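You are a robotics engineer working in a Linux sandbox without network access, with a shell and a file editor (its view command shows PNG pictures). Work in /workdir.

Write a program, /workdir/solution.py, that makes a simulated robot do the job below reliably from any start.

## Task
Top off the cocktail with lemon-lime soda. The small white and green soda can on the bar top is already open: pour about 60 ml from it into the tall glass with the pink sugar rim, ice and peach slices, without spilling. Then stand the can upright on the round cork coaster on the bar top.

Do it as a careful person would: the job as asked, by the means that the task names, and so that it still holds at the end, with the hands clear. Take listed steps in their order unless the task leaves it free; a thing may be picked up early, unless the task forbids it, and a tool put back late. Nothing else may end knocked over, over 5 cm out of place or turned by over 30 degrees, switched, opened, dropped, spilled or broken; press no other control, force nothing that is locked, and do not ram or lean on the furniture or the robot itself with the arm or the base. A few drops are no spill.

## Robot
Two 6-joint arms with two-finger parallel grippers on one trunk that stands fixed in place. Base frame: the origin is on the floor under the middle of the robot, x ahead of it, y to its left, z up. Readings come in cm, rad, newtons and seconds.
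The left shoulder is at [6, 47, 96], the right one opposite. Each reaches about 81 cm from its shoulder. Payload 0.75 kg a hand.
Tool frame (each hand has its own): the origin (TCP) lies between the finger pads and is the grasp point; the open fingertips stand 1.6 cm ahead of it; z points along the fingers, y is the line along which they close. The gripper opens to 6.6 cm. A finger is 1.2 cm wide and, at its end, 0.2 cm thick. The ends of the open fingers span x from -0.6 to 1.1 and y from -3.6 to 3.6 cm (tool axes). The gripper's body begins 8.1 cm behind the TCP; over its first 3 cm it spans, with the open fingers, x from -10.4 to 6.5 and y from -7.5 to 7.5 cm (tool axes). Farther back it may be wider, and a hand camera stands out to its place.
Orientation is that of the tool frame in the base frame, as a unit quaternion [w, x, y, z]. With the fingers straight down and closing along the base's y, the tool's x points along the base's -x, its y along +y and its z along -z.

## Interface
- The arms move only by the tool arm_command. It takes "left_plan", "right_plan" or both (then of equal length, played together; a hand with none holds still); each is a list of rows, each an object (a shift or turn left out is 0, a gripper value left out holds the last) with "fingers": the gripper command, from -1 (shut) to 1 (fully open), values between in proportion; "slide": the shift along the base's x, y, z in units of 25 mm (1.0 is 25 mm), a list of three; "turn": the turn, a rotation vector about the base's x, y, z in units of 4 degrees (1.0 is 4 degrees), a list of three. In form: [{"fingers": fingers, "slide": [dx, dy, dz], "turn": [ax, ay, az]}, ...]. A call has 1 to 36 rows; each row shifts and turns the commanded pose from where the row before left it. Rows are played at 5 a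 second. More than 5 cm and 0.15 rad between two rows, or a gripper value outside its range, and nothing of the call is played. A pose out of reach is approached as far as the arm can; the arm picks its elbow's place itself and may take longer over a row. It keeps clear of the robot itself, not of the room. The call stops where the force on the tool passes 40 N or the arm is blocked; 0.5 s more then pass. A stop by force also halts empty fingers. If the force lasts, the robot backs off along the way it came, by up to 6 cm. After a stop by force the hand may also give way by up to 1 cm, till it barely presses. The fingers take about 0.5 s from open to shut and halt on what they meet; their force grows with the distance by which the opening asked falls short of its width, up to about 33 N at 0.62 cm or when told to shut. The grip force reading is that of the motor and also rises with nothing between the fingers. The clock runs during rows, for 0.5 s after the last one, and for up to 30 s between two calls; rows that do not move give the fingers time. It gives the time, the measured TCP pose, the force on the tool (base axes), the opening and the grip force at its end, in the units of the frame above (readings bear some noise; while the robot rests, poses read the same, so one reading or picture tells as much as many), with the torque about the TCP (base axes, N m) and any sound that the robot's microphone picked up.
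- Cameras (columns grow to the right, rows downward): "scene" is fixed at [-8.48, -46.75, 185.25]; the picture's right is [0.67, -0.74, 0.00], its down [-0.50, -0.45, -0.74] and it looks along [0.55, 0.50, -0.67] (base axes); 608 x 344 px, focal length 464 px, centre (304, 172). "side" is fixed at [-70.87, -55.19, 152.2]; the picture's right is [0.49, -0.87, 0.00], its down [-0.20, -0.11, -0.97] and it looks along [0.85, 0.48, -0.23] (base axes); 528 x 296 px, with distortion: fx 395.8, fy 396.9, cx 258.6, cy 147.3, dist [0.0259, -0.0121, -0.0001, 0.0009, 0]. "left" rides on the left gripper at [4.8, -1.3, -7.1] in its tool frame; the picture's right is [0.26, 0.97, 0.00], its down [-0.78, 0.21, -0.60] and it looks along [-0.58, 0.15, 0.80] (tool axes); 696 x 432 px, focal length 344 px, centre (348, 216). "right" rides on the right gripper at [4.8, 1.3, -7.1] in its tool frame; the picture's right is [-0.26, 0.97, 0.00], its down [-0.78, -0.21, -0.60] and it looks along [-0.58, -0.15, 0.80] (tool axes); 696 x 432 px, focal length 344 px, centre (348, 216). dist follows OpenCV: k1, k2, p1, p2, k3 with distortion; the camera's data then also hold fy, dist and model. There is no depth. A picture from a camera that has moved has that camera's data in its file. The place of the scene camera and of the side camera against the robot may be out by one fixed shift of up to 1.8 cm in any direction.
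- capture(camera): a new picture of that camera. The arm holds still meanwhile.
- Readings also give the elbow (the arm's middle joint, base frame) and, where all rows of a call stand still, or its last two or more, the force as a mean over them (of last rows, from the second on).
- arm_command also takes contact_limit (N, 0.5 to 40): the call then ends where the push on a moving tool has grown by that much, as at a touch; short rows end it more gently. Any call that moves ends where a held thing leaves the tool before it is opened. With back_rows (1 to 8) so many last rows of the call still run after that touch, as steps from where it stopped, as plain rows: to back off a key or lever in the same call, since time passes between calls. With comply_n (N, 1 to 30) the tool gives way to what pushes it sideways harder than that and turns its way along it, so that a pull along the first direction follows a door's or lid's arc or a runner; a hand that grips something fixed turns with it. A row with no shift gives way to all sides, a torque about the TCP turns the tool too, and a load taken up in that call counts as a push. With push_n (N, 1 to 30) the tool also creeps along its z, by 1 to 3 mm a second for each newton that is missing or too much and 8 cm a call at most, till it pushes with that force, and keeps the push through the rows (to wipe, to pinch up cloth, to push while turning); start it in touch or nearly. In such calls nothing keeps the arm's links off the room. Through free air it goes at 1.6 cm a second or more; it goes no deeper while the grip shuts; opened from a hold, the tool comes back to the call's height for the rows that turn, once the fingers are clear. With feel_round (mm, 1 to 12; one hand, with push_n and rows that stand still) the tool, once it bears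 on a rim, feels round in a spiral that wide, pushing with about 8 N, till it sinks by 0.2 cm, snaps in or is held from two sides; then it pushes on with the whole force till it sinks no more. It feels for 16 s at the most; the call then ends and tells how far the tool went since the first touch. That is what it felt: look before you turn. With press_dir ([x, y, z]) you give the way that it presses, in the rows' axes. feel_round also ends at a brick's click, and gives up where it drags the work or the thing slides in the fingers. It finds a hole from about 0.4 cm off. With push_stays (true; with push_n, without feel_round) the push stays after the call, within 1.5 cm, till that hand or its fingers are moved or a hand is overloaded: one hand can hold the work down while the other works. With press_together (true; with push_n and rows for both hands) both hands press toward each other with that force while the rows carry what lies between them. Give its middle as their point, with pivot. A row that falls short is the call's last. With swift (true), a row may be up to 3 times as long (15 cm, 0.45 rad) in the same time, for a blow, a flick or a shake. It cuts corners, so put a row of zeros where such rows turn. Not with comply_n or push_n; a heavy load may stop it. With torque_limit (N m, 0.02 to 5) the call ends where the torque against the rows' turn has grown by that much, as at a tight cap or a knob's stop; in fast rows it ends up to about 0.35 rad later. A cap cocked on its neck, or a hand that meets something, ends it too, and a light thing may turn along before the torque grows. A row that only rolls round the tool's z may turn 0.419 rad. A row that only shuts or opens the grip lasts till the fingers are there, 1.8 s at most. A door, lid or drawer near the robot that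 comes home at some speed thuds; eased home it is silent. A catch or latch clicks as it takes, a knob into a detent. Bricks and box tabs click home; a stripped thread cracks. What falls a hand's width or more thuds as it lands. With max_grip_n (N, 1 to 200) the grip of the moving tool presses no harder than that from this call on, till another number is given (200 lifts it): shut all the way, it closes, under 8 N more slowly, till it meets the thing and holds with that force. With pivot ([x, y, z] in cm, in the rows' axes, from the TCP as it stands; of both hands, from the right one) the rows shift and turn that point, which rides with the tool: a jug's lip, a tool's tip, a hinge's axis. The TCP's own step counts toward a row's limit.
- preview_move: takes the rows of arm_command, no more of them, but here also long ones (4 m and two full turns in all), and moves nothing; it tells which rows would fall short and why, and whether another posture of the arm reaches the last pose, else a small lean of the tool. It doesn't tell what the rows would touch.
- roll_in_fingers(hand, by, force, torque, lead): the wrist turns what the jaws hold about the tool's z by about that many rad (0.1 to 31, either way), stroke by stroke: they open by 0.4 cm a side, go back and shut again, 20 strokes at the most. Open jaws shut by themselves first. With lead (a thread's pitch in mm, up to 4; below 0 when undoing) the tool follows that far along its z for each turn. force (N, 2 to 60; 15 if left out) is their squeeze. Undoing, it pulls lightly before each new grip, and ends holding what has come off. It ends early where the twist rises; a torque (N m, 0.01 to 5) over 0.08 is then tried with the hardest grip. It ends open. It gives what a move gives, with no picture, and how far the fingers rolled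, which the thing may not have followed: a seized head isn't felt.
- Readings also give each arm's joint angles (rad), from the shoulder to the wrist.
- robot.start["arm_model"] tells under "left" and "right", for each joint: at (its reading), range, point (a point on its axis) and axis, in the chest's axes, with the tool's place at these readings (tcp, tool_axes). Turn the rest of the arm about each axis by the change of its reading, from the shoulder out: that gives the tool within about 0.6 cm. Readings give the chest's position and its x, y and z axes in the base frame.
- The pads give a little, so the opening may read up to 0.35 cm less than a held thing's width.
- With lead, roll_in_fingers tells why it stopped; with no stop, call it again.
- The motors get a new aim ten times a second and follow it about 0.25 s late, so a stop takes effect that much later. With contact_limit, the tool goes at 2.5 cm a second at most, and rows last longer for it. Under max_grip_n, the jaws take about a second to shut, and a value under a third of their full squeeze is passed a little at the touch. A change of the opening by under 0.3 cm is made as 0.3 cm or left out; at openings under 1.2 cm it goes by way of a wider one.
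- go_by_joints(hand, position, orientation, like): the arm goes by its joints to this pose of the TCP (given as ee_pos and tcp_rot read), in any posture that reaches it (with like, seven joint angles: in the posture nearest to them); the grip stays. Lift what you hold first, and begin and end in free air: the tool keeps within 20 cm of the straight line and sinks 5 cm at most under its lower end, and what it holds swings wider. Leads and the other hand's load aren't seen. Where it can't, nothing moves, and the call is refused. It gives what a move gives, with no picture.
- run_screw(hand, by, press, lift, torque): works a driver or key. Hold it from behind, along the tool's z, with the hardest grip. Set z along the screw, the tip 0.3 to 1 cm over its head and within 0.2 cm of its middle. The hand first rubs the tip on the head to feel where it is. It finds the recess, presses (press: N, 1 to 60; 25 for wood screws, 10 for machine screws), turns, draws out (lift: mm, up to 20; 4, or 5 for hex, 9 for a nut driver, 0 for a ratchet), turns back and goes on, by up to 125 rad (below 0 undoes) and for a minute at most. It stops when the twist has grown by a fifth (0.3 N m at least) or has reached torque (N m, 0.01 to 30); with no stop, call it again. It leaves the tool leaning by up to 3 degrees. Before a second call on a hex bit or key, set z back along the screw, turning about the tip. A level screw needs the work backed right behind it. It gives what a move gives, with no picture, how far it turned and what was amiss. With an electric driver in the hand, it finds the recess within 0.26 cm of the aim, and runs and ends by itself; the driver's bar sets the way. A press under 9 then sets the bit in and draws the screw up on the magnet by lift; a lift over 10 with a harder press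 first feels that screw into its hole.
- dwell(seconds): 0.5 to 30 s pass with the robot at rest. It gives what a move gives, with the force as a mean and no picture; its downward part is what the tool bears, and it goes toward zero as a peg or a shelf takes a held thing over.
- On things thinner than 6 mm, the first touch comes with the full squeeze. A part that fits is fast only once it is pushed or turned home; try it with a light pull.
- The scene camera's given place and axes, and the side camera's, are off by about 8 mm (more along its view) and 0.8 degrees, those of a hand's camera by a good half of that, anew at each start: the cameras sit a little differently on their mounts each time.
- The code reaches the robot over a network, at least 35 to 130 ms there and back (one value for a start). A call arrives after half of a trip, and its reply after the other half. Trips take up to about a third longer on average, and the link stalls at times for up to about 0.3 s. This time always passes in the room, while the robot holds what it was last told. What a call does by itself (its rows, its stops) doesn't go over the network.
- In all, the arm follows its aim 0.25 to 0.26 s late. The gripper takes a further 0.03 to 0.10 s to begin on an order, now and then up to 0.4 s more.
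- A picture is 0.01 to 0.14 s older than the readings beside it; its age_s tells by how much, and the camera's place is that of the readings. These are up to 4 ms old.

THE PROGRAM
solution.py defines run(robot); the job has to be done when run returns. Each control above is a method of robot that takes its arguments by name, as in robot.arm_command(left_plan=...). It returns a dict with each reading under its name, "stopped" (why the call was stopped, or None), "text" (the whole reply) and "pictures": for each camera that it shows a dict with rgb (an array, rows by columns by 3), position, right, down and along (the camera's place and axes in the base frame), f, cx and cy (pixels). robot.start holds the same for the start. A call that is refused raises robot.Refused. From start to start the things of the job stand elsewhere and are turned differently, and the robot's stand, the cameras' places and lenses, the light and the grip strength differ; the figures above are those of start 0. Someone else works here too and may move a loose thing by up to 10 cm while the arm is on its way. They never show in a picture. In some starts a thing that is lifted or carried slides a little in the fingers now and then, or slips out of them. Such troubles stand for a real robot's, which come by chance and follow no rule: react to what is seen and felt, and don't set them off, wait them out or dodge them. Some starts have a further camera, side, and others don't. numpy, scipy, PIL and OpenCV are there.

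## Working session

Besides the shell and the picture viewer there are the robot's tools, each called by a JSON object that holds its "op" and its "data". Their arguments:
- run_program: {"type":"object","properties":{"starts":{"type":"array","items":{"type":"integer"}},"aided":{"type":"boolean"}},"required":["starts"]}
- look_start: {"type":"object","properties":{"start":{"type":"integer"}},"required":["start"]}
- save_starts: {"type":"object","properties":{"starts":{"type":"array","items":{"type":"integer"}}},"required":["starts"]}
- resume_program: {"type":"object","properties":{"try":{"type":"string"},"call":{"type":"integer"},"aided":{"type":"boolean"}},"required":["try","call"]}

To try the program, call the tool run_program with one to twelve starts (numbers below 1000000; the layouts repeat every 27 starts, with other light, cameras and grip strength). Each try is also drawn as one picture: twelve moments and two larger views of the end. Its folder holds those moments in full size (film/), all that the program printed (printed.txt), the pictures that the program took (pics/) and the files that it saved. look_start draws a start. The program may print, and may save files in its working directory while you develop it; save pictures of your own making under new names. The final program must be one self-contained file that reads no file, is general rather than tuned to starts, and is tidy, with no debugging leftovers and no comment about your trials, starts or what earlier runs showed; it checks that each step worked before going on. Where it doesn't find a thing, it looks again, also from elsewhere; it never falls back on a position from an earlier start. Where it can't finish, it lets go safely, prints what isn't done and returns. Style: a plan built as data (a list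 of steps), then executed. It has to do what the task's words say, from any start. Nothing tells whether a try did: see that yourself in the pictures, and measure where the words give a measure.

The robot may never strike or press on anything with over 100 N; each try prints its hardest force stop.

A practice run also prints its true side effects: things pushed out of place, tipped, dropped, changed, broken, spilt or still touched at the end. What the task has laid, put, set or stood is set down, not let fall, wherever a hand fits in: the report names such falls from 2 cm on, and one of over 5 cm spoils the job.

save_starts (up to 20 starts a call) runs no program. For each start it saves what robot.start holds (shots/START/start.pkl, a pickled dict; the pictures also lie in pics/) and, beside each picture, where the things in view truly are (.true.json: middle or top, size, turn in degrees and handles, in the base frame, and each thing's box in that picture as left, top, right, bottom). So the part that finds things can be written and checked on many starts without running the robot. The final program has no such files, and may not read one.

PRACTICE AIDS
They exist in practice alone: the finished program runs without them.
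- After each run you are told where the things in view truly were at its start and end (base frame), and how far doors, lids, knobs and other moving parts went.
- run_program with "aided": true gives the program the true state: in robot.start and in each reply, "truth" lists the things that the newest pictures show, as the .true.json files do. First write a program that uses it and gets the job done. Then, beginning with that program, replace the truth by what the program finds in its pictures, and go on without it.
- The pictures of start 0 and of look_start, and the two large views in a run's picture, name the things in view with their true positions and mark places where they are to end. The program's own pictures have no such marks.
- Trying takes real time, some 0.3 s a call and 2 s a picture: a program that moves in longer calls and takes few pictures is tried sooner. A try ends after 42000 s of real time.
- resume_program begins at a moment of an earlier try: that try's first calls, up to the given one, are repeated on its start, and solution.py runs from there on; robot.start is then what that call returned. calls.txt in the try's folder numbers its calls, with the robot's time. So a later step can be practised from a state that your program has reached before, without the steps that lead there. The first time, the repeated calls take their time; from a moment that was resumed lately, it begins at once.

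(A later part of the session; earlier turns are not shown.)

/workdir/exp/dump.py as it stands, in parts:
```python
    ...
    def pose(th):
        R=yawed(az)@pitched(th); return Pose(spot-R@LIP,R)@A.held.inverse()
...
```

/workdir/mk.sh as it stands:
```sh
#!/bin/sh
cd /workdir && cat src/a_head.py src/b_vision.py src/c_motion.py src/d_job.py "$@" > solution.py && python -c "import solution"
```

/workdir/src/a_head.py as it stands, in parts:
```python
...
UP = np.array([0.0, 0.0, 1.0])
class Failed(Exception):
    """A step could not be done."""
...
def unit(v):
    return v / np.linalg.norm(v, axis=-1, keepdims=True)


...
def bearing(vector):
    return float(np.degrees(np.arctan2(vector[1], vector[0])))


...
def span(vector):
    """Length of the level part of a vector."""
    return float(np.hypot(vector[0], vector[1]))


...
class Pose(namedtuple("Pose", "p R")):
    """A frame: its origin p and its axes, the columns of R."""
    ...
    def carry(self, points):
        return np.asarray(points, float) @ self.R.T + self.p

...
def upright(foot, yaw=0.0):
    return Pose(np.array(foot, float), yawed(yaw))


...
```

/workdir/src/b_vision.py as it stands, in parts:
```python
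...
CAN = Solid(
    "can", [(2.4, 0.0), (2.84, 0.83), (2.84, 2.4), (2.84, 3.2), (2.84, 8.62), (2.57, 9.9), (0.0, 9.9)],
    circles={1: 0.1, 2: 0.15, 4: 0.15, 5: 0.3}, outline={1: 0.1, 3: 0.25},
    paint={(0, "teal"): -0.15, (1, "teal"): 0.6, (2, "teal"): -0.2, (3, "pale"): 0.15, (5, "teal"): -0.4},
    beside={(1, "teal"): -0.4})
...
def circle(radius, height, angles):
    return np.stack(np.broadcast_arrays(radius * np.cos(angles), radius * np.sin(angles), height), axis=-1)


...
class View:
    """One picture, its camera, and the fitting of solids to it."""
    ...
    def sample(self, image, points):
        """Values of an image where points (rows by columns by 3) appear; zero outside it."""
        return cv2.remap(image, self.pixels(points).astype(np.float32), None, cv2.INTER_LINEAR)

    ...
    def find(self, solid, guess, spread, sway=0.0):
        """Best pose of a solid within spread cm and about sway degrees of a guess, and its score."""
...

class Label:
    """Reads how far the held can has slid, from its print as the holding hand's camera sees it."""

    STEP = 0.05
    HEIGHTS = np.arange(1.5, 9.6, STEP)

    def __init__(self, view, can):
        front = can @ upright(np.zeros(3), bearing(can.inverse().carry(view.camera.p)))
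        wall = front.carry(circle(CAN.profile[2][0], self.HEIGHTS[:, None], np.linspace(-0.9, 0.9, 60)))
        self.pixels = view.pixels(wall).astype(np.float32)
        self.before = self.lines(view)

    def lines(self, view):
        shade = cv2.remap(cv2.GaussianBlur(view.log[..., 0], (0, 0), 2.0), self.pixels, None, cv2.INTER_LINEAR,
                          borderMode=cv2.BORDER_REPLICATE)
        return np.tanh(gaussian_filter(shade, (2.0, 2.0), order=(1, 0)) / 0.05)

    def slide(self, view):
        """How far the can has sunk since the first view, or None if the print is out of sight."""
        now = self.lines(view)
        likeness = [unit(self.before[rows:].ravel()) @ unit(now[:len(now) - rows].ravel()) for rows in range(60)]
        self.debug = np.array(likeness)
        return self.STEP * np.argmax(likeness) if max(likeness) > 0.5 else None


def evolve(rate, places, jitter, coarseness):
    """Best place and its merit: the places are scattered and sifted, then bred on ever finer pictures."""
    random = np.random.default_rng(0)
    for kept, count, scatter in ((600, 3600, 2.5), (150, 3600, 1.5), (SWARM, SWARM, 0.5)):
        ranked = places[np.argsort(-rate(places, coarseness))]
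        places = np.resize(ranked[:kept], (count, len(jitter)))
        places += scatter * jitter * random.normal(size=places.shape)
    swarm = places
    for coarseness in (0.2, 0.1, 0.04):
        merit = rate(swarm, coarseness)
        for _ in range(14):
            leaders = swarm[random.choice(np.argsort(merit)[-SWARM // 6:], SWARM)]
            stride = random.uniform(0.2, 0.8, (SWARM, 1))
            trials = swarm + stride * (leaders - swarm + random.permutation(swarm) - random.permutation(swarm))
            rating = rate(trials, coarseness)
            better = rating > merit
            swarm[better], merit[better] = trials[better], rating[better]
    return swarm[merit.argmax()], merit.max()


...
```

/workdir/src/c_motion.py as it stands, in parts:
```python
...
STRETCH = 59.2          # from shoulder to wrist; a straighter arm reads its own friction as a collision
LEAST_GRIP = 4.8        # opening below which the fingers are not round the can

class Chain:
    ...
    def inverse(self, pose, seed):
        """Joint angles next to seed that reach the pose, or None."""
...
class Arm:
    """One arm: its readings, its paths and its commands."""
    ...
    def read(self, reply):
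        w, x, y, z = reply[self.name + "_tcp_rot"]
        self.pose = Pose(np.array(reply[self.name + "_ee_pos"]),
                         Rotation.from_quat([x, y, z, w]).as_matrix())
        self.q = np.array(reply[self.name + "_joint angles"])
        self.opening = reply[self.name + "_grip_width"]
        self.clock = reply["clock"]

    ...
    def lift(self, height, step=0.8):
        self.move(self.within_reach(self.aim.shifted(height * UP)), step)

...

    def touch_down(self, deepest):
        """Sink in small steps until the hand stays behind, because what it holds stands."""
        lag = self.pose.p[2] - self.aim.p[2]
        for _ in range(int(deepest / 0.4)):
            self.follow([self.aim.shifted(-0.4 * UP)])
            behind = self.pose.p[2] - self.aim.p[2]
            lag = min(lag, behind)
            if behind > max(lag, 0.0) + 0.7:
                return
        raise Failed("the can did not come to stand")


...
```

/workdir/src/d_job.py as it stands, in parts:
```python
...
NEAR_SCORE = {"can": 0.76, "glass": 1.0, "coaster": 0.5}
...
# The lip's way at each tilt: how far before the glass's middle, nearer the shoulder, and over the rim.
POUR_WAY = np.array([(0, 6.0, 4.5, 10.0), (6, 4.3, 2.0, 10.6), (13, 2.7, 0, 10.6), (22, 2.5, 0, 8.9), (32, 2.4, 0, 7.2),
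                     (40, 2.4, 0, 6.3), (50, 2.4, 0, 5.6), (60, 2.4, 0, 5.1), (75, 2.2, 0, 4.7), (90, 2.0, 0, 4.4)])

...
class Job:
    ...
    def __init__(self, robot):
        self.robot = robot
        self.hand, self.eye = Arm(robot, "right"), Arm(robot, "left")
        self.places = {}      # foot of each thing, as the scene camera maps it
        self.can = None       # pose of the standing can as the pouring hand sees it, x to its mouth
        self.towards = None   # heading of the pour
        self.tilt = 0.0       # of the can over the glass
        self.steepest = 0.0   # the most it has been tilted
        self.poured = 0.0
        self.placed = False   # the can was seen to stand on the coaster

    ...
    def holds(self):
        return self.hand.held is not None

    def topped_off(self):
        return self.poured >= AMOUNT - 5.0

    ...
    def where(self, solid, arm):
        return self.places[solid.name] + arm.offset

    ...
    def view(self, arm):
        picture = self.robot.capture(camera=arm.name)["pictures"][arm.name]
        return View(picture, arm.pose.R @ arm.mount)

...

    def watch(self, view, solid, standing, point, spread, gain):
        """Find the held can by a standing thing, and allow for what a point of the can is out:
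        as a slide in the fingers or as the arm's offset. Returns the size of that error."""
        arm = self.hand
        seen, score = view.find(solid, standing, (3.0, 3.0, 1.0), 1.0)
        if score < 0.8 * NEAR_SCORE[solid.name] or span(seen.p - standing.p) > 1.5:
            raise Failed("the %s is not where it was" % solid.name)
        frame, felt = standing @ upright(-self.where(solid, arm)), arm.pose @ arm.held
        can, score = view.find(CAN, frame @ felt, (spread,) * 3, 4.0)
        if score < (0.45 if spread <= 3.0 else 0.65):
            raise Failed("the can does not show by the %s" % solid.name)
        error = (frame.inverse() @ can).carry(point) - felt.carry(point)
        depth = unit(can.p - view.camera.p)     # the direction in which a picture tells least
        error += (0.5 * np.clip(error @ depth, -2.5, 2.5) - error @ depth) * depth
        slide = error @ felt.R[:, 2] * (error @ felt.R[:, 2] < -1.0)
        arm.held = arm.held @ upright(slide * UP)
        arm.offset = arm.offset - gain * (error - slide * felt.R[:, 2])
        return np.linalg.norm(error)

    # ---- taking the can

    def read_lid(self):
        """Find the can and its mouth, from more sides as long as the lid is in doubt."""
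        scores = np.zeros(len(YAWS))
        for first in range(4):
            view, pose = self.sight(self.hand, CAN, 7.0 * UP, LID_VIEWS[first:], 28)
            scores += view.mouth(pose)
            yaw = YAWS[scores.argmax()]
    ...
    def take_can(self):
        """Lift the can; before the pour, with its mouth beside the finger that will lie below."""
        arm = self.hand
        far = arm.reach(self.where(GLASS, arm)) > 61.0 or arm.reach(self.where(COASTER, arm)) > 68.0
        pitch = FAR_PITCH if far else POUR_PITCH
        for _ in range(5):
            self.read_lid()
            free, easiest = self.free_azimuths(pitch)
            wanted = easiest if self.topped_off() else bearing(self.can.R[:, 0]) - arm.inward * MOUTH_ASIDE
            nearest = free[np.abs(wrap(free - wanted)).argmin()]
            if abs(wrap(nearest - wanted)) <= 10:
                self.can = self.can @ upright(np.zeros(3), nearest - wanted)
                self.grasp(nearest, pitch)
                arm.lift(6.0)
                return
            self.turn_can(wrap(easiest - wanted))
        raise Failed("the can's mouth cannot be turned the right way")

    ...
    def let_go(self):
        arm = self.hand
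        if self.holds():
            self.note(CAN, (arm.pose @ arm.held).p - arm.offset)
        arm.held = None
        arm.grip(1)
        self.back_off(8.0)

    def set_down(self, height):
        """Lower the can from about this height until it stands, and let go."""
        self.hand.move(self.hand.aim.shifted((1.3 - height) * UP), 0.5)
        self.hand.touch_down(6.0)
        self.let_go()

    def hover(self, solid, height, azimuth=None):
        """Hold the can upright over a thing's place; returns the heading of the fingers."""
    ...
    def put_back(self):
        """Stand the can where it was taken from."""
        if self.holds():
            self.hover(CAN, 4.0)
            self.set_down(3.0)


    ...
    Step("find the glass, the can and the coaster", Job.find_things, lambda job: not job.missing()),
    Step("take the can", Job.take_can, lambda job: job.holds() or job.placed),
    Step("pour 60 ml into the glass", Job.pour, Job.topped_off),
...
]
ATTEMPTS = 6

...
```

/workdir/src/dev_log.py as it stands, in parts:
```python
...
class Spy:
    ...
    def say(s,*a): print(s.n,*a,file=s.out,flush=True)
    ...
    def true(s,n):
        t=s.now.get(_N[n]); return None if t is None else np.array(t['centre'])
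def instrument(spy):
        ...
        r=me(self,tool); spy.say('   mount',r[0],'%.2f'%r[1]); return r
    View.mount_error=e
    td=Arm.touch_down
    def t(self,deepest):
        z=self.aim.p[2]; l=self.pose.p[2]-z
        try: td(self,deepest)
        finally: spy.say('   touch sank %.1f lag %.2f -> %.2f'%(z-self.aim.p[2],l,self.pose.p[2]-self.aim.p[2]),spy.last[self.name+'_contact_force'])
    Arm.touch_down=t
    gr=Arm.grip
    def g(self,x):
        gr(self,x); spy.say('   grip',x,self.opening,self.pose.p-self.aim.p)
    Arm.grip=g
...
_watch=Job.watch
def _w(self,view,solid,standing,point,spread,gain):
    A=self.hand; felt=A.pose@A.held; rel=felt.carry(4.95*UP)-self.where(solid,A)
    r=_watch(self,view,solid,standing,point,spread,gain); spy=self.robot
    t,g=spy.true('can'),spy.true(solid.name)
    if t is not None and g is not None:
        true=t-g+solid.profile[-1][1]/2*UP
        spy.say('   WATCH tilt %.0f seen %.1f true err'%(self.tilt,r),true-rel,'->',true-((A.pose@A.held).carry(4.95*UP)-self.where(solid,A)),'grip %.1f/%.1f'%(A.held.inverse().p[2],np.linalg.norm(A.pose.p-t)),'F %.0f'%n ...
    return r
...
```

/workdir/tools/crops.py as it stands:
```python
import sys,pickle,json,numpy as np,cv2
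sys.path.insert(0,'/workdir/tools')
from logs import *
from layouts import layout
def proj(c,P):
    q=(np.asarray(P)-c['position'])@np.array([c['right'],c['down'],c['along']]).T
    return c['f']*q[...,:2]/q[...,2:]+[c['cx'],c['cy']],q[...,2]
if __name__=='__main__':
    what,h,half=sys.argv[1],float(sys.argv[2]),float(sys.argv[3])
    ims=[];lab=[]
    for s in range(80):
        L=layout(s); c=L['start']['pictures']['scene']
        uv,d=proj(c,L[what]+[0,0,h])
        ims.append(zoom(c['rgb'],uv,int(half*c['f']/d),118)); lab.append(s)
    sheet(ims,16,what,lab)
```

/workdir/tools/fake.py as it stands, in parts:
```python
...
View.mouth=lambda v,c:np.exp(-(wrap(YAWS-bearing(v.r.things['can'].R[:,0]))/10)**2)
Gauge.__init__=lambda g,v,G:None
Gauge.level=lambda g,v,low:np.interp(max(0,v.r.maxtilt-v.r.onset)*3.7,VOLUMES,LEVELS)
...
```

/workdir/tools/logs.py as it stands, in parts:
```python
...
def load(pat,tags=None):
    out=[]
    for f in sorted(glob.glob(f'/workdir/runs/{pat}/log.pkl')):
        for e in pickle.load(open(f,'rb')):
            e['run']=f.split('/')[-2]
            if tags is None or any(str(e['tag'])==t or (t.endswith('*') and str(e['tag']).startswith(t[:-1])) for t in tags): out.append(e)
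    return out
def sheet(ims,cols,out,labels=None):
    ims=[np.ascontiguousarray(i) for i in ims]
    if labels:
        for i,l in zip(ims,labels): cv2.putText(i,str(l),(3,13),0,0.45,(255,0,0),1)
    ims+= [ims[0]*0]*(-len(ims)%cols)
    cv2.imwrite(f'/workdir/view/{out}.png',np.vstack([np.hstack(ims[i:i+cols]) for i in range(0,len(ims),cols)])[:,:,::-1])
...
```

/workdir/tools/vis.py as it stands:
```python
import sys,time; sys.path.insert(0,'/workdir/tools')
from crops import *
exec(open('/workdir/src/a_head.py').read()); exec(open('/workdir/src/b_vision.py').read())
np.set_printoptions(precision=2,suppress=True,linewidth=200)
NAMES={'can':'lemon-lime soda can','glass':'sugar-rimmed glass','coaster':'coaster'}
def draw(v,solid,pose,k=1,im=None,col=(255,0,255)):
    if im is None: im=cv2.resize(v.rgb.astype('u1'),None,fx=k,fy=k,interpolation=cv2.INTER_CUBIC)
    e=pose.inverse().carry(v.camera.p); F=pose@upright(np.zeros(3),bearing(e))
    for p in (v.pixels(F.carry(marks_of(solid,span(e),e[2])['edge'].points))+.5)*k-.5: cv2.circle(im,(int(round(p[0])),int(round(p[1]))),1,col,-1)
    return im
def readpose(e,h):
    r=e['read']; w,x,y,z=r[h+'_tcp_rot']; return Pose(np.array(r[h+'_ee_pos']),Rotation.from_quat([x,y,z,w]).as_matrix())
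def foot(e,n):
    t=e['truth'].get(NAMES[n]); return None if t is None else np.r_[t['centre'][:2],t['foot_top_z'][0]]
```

```bash
cd /workdir/tools && cat > t_own.py <<'E'
from vis import *
ims=[];lab=[];L={}
for e in load('02[56]*',['own']):
    if e['cam']=='scene': continue
    n=e['notes']; T=readpose(e,e['cam']); v=View(e['pic'],T.R@n['mount']); H=Pose(*n['held'])
    if e['run'] not in L: L[e['run']]=Label(v,T@H); print()
    l=L[e['run']]; s=l.slide(v); k=l.debug; i=k.argmax(); far=np.abs(np.arange(len(k))-i)>8
    print(e['run'],e['n'],'%.1f'%(n['h']-5.3),n['pitch'],'open %.2f'%n['opening'],s,'best %.2f at %.2f next %.2f zero %.2f'%(k[i],i*.05,k[far].max(),k[0]),e['truth'][NAMES['can']]['tilt'])
    if e['run'][:3]=='026':
        ims.append(np.hstack([cv2.resize(e['pic']['rgb'][::-1,::-1][:,130:570],(165,162),interpolation=cv2.INTER_AREA),cv2.cvtColor((l.lines(v)[::-1]*127+128).astype('u1'),cv2.COLOR_GRAY2RGB)])); lab.append('%d %.1f'%(e['n'],n['h']-5.3))
sheet(ims,8,'a',lab)
E
python t_own.py
```

```text
025_start30 26 0.0 30 open 5.28 0.0 best 1.00 at 0.00 next 0.15 zero 1.00 0

025_start39 26 0.0 30 open 5.39 0.0 best 1.00 at 0.00 next 0.17 zero 1.00 0
025_start39 28 0.0 30 open 5.39 0.0 best 0.89 at 0.00 next 0.12 zero 0.89 3
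025_start39 56 1.5 30 open 5.40 1.3 best 0.50 at 1.30 next 0.07 zero 0.06 0

025_start44 25 0.0 30 open 5.37 0.0 best 1.00 at 0.00 next 0.12 zero 1.00 1
025_start44 27 0.0 30 open 5.37 0.0 best 0.92 at 0.00 next 0.14 zero 0.92 0
025_start44 54 1.5 30 open 5.35 None best 0.33 at 1.45 next 0.25 zero 0.13 0

026_start35 28 0.0 30 open 5.25 0.0 best 1.00 at 0.00 next 0.16 zero 1.00 0
026_start35 30 0.0 30 open 5.25 0.0 best 0.97 at 0.00 next 0.18 zero 0.97 1
026_start35 32 0.0 30 open 5.25 0.0 best 0.88 at 0.00 next 0.19 zero 0.88 1
026_start35 34 0.0 30 open 5.25 0.0 best 0.87 at 0.00 next 0.20 zero 0.87 12
026_start35 67 0.8 32 open 5.19 None best 0.48 at 0.75 next 0.18 zero -0.07 0
026_start35 69 0.8 32 open 5.19 0.75 best 0.51 at 0.75 next 0.21 zero -0.11 1
026_start35 99 1.8 26 open 5.10 1.5 best 0.51 at 1.50 next 0.18 zero 0.06 0
026_start35 101 1.8 26 open 5.10 1.5 best 0.53 at 1.50 next 0.18 zero 0.07 1
026_start35 134 2.8 36 open 5.17 None best 0.35 at 1.55 next 0.21 zero 0.03 0
026_start35 136 2.8 36 open 5.17 None best 0.36 at 1.55 next 0.20 zero 0.03 1
026_start35 169 4.1 40 open 5.21 None best 0.17 at 1.90 next 0.13 zero 0.13 0
026_start35 171 4.1 40 open 5.21 None best 0.19 at 2.00 next 0.14 zero 0.11 1

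026_start41 24 0.0 30 open 5.32 0.0 best 1.00 at 0.00 next 0.20 zero 1.00 0
026_start41 26 0.0 30 open 5.32 None best 0.48 at 1.85 next 0.34 zero 0.33 0
026_start41 28 0.0 30 open 5.32 1.85 best 0.51 at 1.85 next 0.36 zero 0.25 0
026_start41 30 0.0 30 open 5.32 1.85 best 0.52 at 1.85 next 0.31 zero 0.31 13
026_start41 53 0.8 32 open 5.36 0.7000000000000001 best 0.67 at 0.70 next 0.27 zero 0.25 0
026_start41 55 0.8 32 open 5.36 0.7000000000000001 best 0.68 at 0.70 next 0.27 zero 0.24 1
026_start41 81 1.8 26 open 5.36 1.4000000000000001 best 0.62 at 1.40 next 0.28 zero 0.17 0
026_start41 83 1.8 26 open 5.36 1.4500000000000002 best 0.62 at 1.45 next 0.25 zero 0.12 0
026_start41 110 2.8 36 open 5.40 None best 0.43 at 2.90 next 0.30 zero 0.02 0
026_start41 112 2.8 36 open 5.40 None best 0.43 at 2.90 next 0.28 zero 0.07 0
026_start41 138 4.1 40 open 5.43 None best 0.22 at 1.60 next 0.15 zero 0.03 1
026_start41 140 4.1 40 open 5.43 None best 0.15 at 1.65 next 0.15 zero 0.05 0

026_start42 29 0.0 30 open 5.42 0.0 best 1.00 at 0.00 next 0.12 zero 1.00 0
026_start42 31 0.0 30 open 5.42 0.0 best 0.94 at 0.00 next 0.14 zero 0.94 0
026_start42 33 0.0 30 open 5.42 0.0 best 0.93 at 0.00 next 0.13 zero 0.93 1
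026_start42 35 0.0 30 open 5.42 0.0 best 0.84 at 0.00 next 0.15 zero 0.84 12
026_start42 63 0.8 32 open 5.42 0.8 best 0.61 at 0.80 next 0.20 zero -0.05 0
026_start42 65 0.8 32 open 5.42 0.8 best 0.62 at 0.80 next 0.21 zero -0.07 0
026_start42 91 1.8 26 open 5.38 1.55 best 0.56 at 1.55 next 0.27 zero -0.11 0
026_start42 93 1.8 26 open 5.38 1.55 best 0.55 at 1.55 next 0.26 zero -0.13 0
026_start42 119 2.8 36 open 5.50 None best 0.35 at 2.95 next 0.33 zero -0.04 0
026_start42 121 2.8 36 open 5.50 None best 0.35 at 2.95 next 0.34 zero -0.02 0
026_start42 147 4.1 40 open 5.50 None best 0.25 at 2.25 next 0.14 zero -0.06 1
026_start42 149 4.1 40 open 5.50 None best 0.21 at 2.30 next 0.16 zero -0.03 1

026_start47 25 0.0 30 open 5.31 0.0 best 1.00 at 0.00 next 0.03 zero 1.00 0
026_start47 27 0.0 30 open 5.31 None best 0.29 at 0.00 next 0.23 zero 0.29 7
026_start47 48 0.8 32 open 5.33 None best 0.36 at 0.80 next 0.22 zero 0.22 0
026_start47 50 0.8 32 open 5.33 None best 0.35 at 0.80 next 0.21 zero 0.21 0
026_start47 77 1.8 26 open 5.29 None best 0.33 at 1.70 next 0.14 zero 0.14 0
026_start47 79 1.8 26 open 5.29 None best 0.31 at 0.00 next 0.28 zero 0.31 3
026_start47 106 2.8 36 open 5.38 None best 0.20 at 1.35 next 0.15 zero 0.06 0
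026_start47 108 2.8 36 open 5.38 None best 0.20 at 0.95 next 0.15 zero 0.04 1
026_start47 136 4.1 40 open 5.40 None best 0.29 at 2.15 next 0.19 zero 0.09 1
026_start47 138 4.1 40 open 5.40 None best 0.30 at 2.10 next 0.14 zero -0.03 1
```

View /workdir/view/a.png

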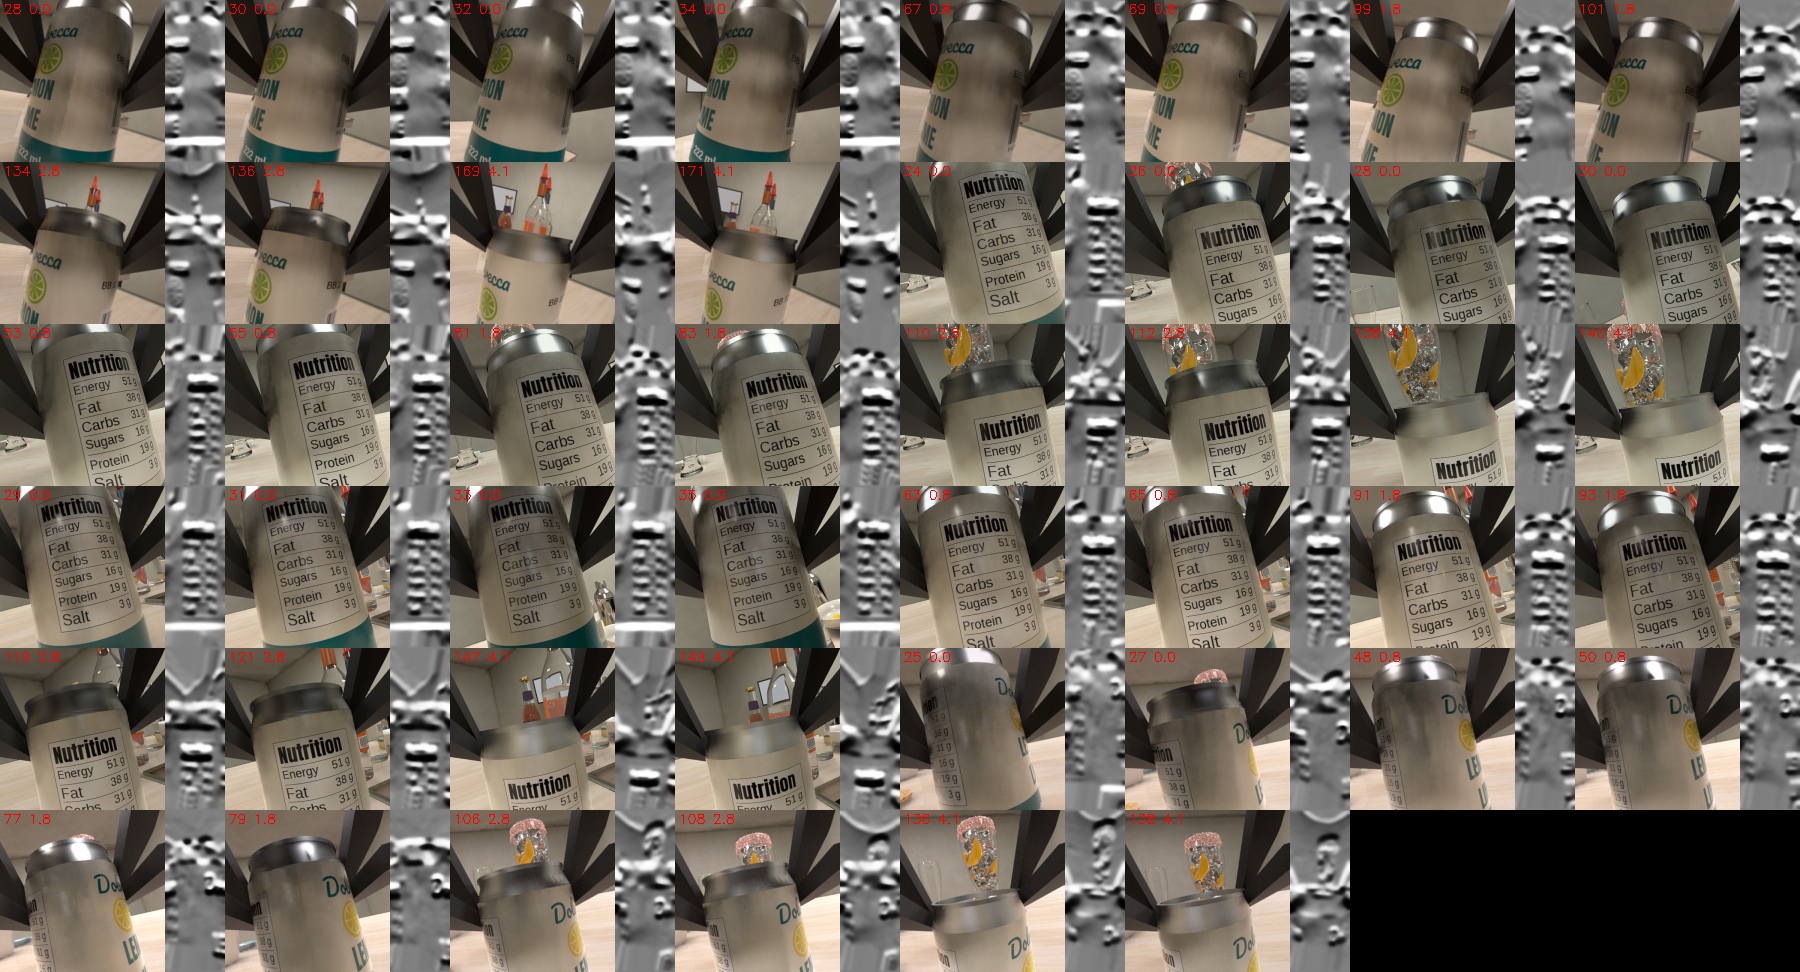

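```bash
cd /workdir && python - <<'E'
p='src/b_vision.py'; s=open(p).read()
old=s[s.index("class Label:"):s.index("def evolve(rate")]
s=s.replace(old,'''class Label:
    """The print on the held can as the holding hand's camera sees it, which shifts if the can slides."""

    def __init__(self, view, can):
        front = can @ upright(np.zeros(3), bearing(can.inverse().carry(view.camera.p)))
        wall = front.carry(circle(CAN.profile[2][0], np.arange(1.8, 9.0, 0.05)[:, None], np.linspace(-0.9, 0.9, 60)))
        self.wall = view.camera.inverse().carry(wall)
        self.before = self.lines(view)

    def lines(self, view):
        fine, coarse = (cv2.GaussianBlur(view.log[..., 0], (0, 0), blur) for blur in (2.0, 9.0))
        detail = view.sample(fine - coarse, view.camera.carry(self.wall))
        return np.tanh(gaussian_filter(detail, 1.5, order=(1, 0)) / 0.05)

    def likeness(self, view):
        """Correlation with the first view, allowing for a slide of up to half a centimetre."""
        return cv2.matchTemplate(self.lines(view), self.before[10:], cv2.TM_CCORR_NORMED).max()


''')
open(p,'w').write(s)

p='src/c_motion.py'; s=open(p).read()
s=s.replace("LEAST_GRIP = 4.8 ","LEAST_GRIP = 4.0 ")
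open(p,'w').write(s)

p='src/d_job.py'; s=open(p).read()
s=s.replace('''POUR_WAY = np.array([(0, 6.0, 4.5, 10.0), (6, 4.3, 2.0, 10.6), (13, 2.7, 0, 10.6), (22, 2.5, 0, 8.9), (32, 2.4, 0, 7.2),
                     (40, 2.4, 0, 6.3), (50, 2.4, 0, 5.6), (60, 2.4, 0, 5.1), (75, 2.2, 0, 4.7), (90, 2.0, 0, 4.4)])''',
'''POUR_WAY = np.array([(0, 6.0, 4.5, 10.0), (6, 4.6, 2.0, 10.5), (13, 3.2, 0, 10.4), (22, 3.0, 0, 8.7), (32, 3.0, 0, 7.1),
                     (40, 3.0, 0, 6.2), (50, 3.0, 0, 5.5), (60, 3.0, 0, 5.0), (75, 2.8, 0, 4.6), (90, 2.6, 0, 4.3)])''')
s=s.replace('''        self.towards = None ''','''        self.label = None     # the look of the can in a good grip
        self.towards = None ''')
s=s.replace('''    def topped_off(self):''','''    def holds_well(self):
        return self.holds() and self.label is not None

    def topped_off(self):''')
old=s[s.index("    def watch(self"):s.index("    # ---- taking the can")]
s=s.replace(old,'''    def check_grip(self):
        if self.label.likeness(self.view(self.hand)) < 0.5:
            self.label = None
            raise Failed("the can has slid in the fingers")

    def watch(self, view, solid, standing, point, spread, gain):
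        """Find the held can by a standing thing, and take what a point of the can is out into the
        arm's offset. Returns the size of that error."""
        arm = self.hand
        self.check_grip()
        seen, score = view.find(solid, standing, (3.0, 3.0, 1.0), 1.0)
        if score < 0.8 * NEAR_SCORE[solid.name] or span(seen.p - standing.p) > 1.5:
            raise Failed("the %s is not where it was" % solid.name)
        frame, felt = standing @ upright(-self.where(solid, arm)), arm.pose @ arm.held
        can, score = view.find(CAN, frame @ felt, (spread,) * 3, 4.0)
        if score < (0.45 if spread <= 3.0 else 0.65):
            raise Failed("the can does not show by the %s" % solid.name)
        error = (frame.inverse() @ can).carry(point) - felt.carry(point)
        depth = unit(can.p - view.camera.p)     # the direction in which a picture tells least
        error += (0.5 * np.clip(error @ depth, -2.5, 2.5) - error @ depth) * depth
        arm.offset = arm.offset - gain * error
        return np.linalg.norm(error)

''')
s=s.replace('''        arm = self.hand
        far = arm.reach''','''        arm, self.label = self.hand, None
        self.put_back()
        far = arm.reach''')
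s=s.replace('''                arm.lift(6.0)
                return
''','''                self.label = Label(self.view(arm), arm.pose @ arm.held)
                arm.lift(6.0)
                self.check_grip()
                return
''')
s=s.replace('''        self.hand.touch_down(6.0)
''','''        self.hand.touch_down()
''')
s=s.replace('''        """Stand the can where it was taken from."""
        if self.holds():
            self.hover(CAN, 4.0)
            self.set_down(3.0)
''','''        """Stand a held can where it was taken from, however far it has slid."""
        arm = self.hand
        if self.holds():
            if np.linalg.norm((arm.pose @ arm.held).p - self.where(CAN, arm) - 4.0 * UP) > 5.0:
                self.hover(CAN, 7.0)
            arm.touch_down()
            self.let_go()
''')
s=s.replace("lambda job: job.holds() or job.placed","lambda job: job.holds_well() or job.placed")
s=s.replace("ATTEMPTS = 6","ATTEMPTS = 8")
open(p,'w').write(s)

p='src/c_motion.py'; s=open(p).read()
s=s.replace("def touch_down(self, deepest):","def touch_down(self):").replace("for _ in range(int(deepest / 0.4)):","for _ in range(30):")
open(p,'w').write(s)

p='src/dev_log.py'; s=open(p).read()
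s=s.replace("def t(self,deepest):","def t(self):").replace("td(self,deepest)","td(self)")
s=s.replace("    gr=Arm.grip\n","""    lk=Label.likeness
    def k(self,view):
        r=lk(self,view); spy.say('   label %.2f'%r); return r
    Label.likeness=k
    gr=Arm.grip
""")
s=s.replace("    r=_watch(self,view,solid,standing,point,spread,gain); spy=self.robot\n    t,g=spy.true('can'),spy.true(solid.name)\n","    spy=self.robot; t,g=spy.true('can'),spy.true(solid.name); r=_watch(self,view,solid,standing,point,spread,gain)\n")
open(p,'w').write(s)

p='tools/fake.py'; s=open(p).read()
s=s.replace("Gauge.__init__=","Label.__init__=lambda l,v,c:setattr(l,'h',v.r.arms[v.cam].pose.inverse()@v.r.things['can'])\nLabel.likeness=lambda l,v:1-np.linalg.norm((v.r.arms[v.cam].pose@l.h).p-v.r.things['can'].p)\nGauge.__init__=")
open(p,'w').write(s)

s=open('tools/t_own.py').read()
s=s.replace("s=l.slide(v); k=l.debug; i=k.argmax(); far=np.abs(np.arange(len(k))-i)>8","s=l.likeness(v)")
s=s.replace("""    print(e['run'],e['n'],'%.1f'%(n['h']-5.3),n['pitch'],'open %.2f'%n['opening'],s,'best %.2f at %.2f next %.2f zero %.2f'%(k[i],i*.05,k[far].max(),k[0]),e['truth'][NAMES['can']]['tilt'])""","""    print('%.1f:%.2f'%(n['h']-5.3,s),end='  ')""")
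open('tools/t_own.py','w').write(s)
E
./mk.sh && cd tools && python t_own.py; echo; python t_clear.py | head -6
```

```text
0.0:1.00  
0.0:1.00  0.0:0.94  1.5:0.26  
0.0:1.00  0.0:0.95  1.5:0.14  
0.0:1.00  
74 35 0: 5.5/6.0  7: 3.0/4.7  14: 1.8/4.2  20: 2.1/3.1  25: 2.5/2.4  32: 2.8/1.6  40: 3.1/1.5  50: 3.4/1.8  60: 3.6/2.1  75: 3.8/2.2  90: 3.9/2.0
74 0 0: 3.6/5.0  7: 2.3/4.5  14: 1.8/4.2  20: 2.1/3.1  25: 2.5/2.4  32: 2.8/1.6  40: 3.1/1.5  50: 3.4/1.8  60: 3.6/2.1  75: 3.8/2.2  90: 3.9/2.0
74 -10 0: 2.9/4.7  7: 2.0/4.5  14: 1.8/4.2  20: 2.1/3.1  25: 2.5/2.4  32: 2.8/1.6  40: 3.1/1.5  50: 3.4/1.8  60: 3.6/2.1  75: 3.8/2.2  90: 3.9/2.0
94 35 0: 5.5/6.0  7: 3.0/4.8  14: 1.8/4.3  20: 2.1/3.2  25: 2.5/2.6  32: 2.8/1.8  40: 3.1/1.2  50: 3.4/0.7  60: 3.6/0.5  75: 3.8/0.6  90: 3.9/0.6
94 0 0: 3.6/4.8  7: 2.3/4.6  14: 1.8/4.3  20: 2.1/3.2  25: 2.5/2.6  32: 2.8/1.8  40: 3.1/1.2  50: 3.4/0.7  60: 3.6/0.5  75: 3.8/0.6  90: 3.9/0.6
94 -10 0: 2.9/4.5  7: 2.0/4.5  14: 1.8/4.3  20: 2.1/3.2  25: 2.5/2.6  32: 2.8/1.8  40: 3.1/1.2  50: 3.4/0.7  60: 3.6/0.5  75: 3.8/0.6  90: 3.9/0.6Traceback (most recent call last):
  File "/workdir/tools/t_own.py", line 10, in <module>
    ims.append(np.hstack([cv2.resize(e['pic']['rgb'][::-1,::-1][:,130:570],(165,162),interpolation=cv2.INTER_AREA),cv2.cvtColor((l.lines(v)[::-1]*127+128).astype('u1'),cv2.COLOR_GRAY2RGB)])); lab.append('%d %.1f'%(e['n'],n['h']-5.3))
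               ~~~~~~~~~^^^^^^^^^^^^^^^^^^^^^^^^^^^^^^^^^^^^^^^^^^^^^^^^^^^^^^^^^^^^^^^^^^^^^^^^^^^^^^^^^^^^^^^^^^^^^^^^^^^^^^^^^^^^^^^^^^^^^^^^^^^^^^^^^^^^^^^^^^^^^^^^^^^^^^^^^^^^^^^^^^^^^
    return _nx.concatenate(arrs, 1, dtype=dtype, casting=casting)
           ~~~~~~~~~~~~~~~^^^^^^^^^^^^^^^^^^^^^^^^^^^^^^^^^^^^^^^
ValueError: all the input array dimensions except for the concatenation axis must match exactly, but along dimension 0, the array at index 0 has size 162 and the array at index 1 has size 144
```

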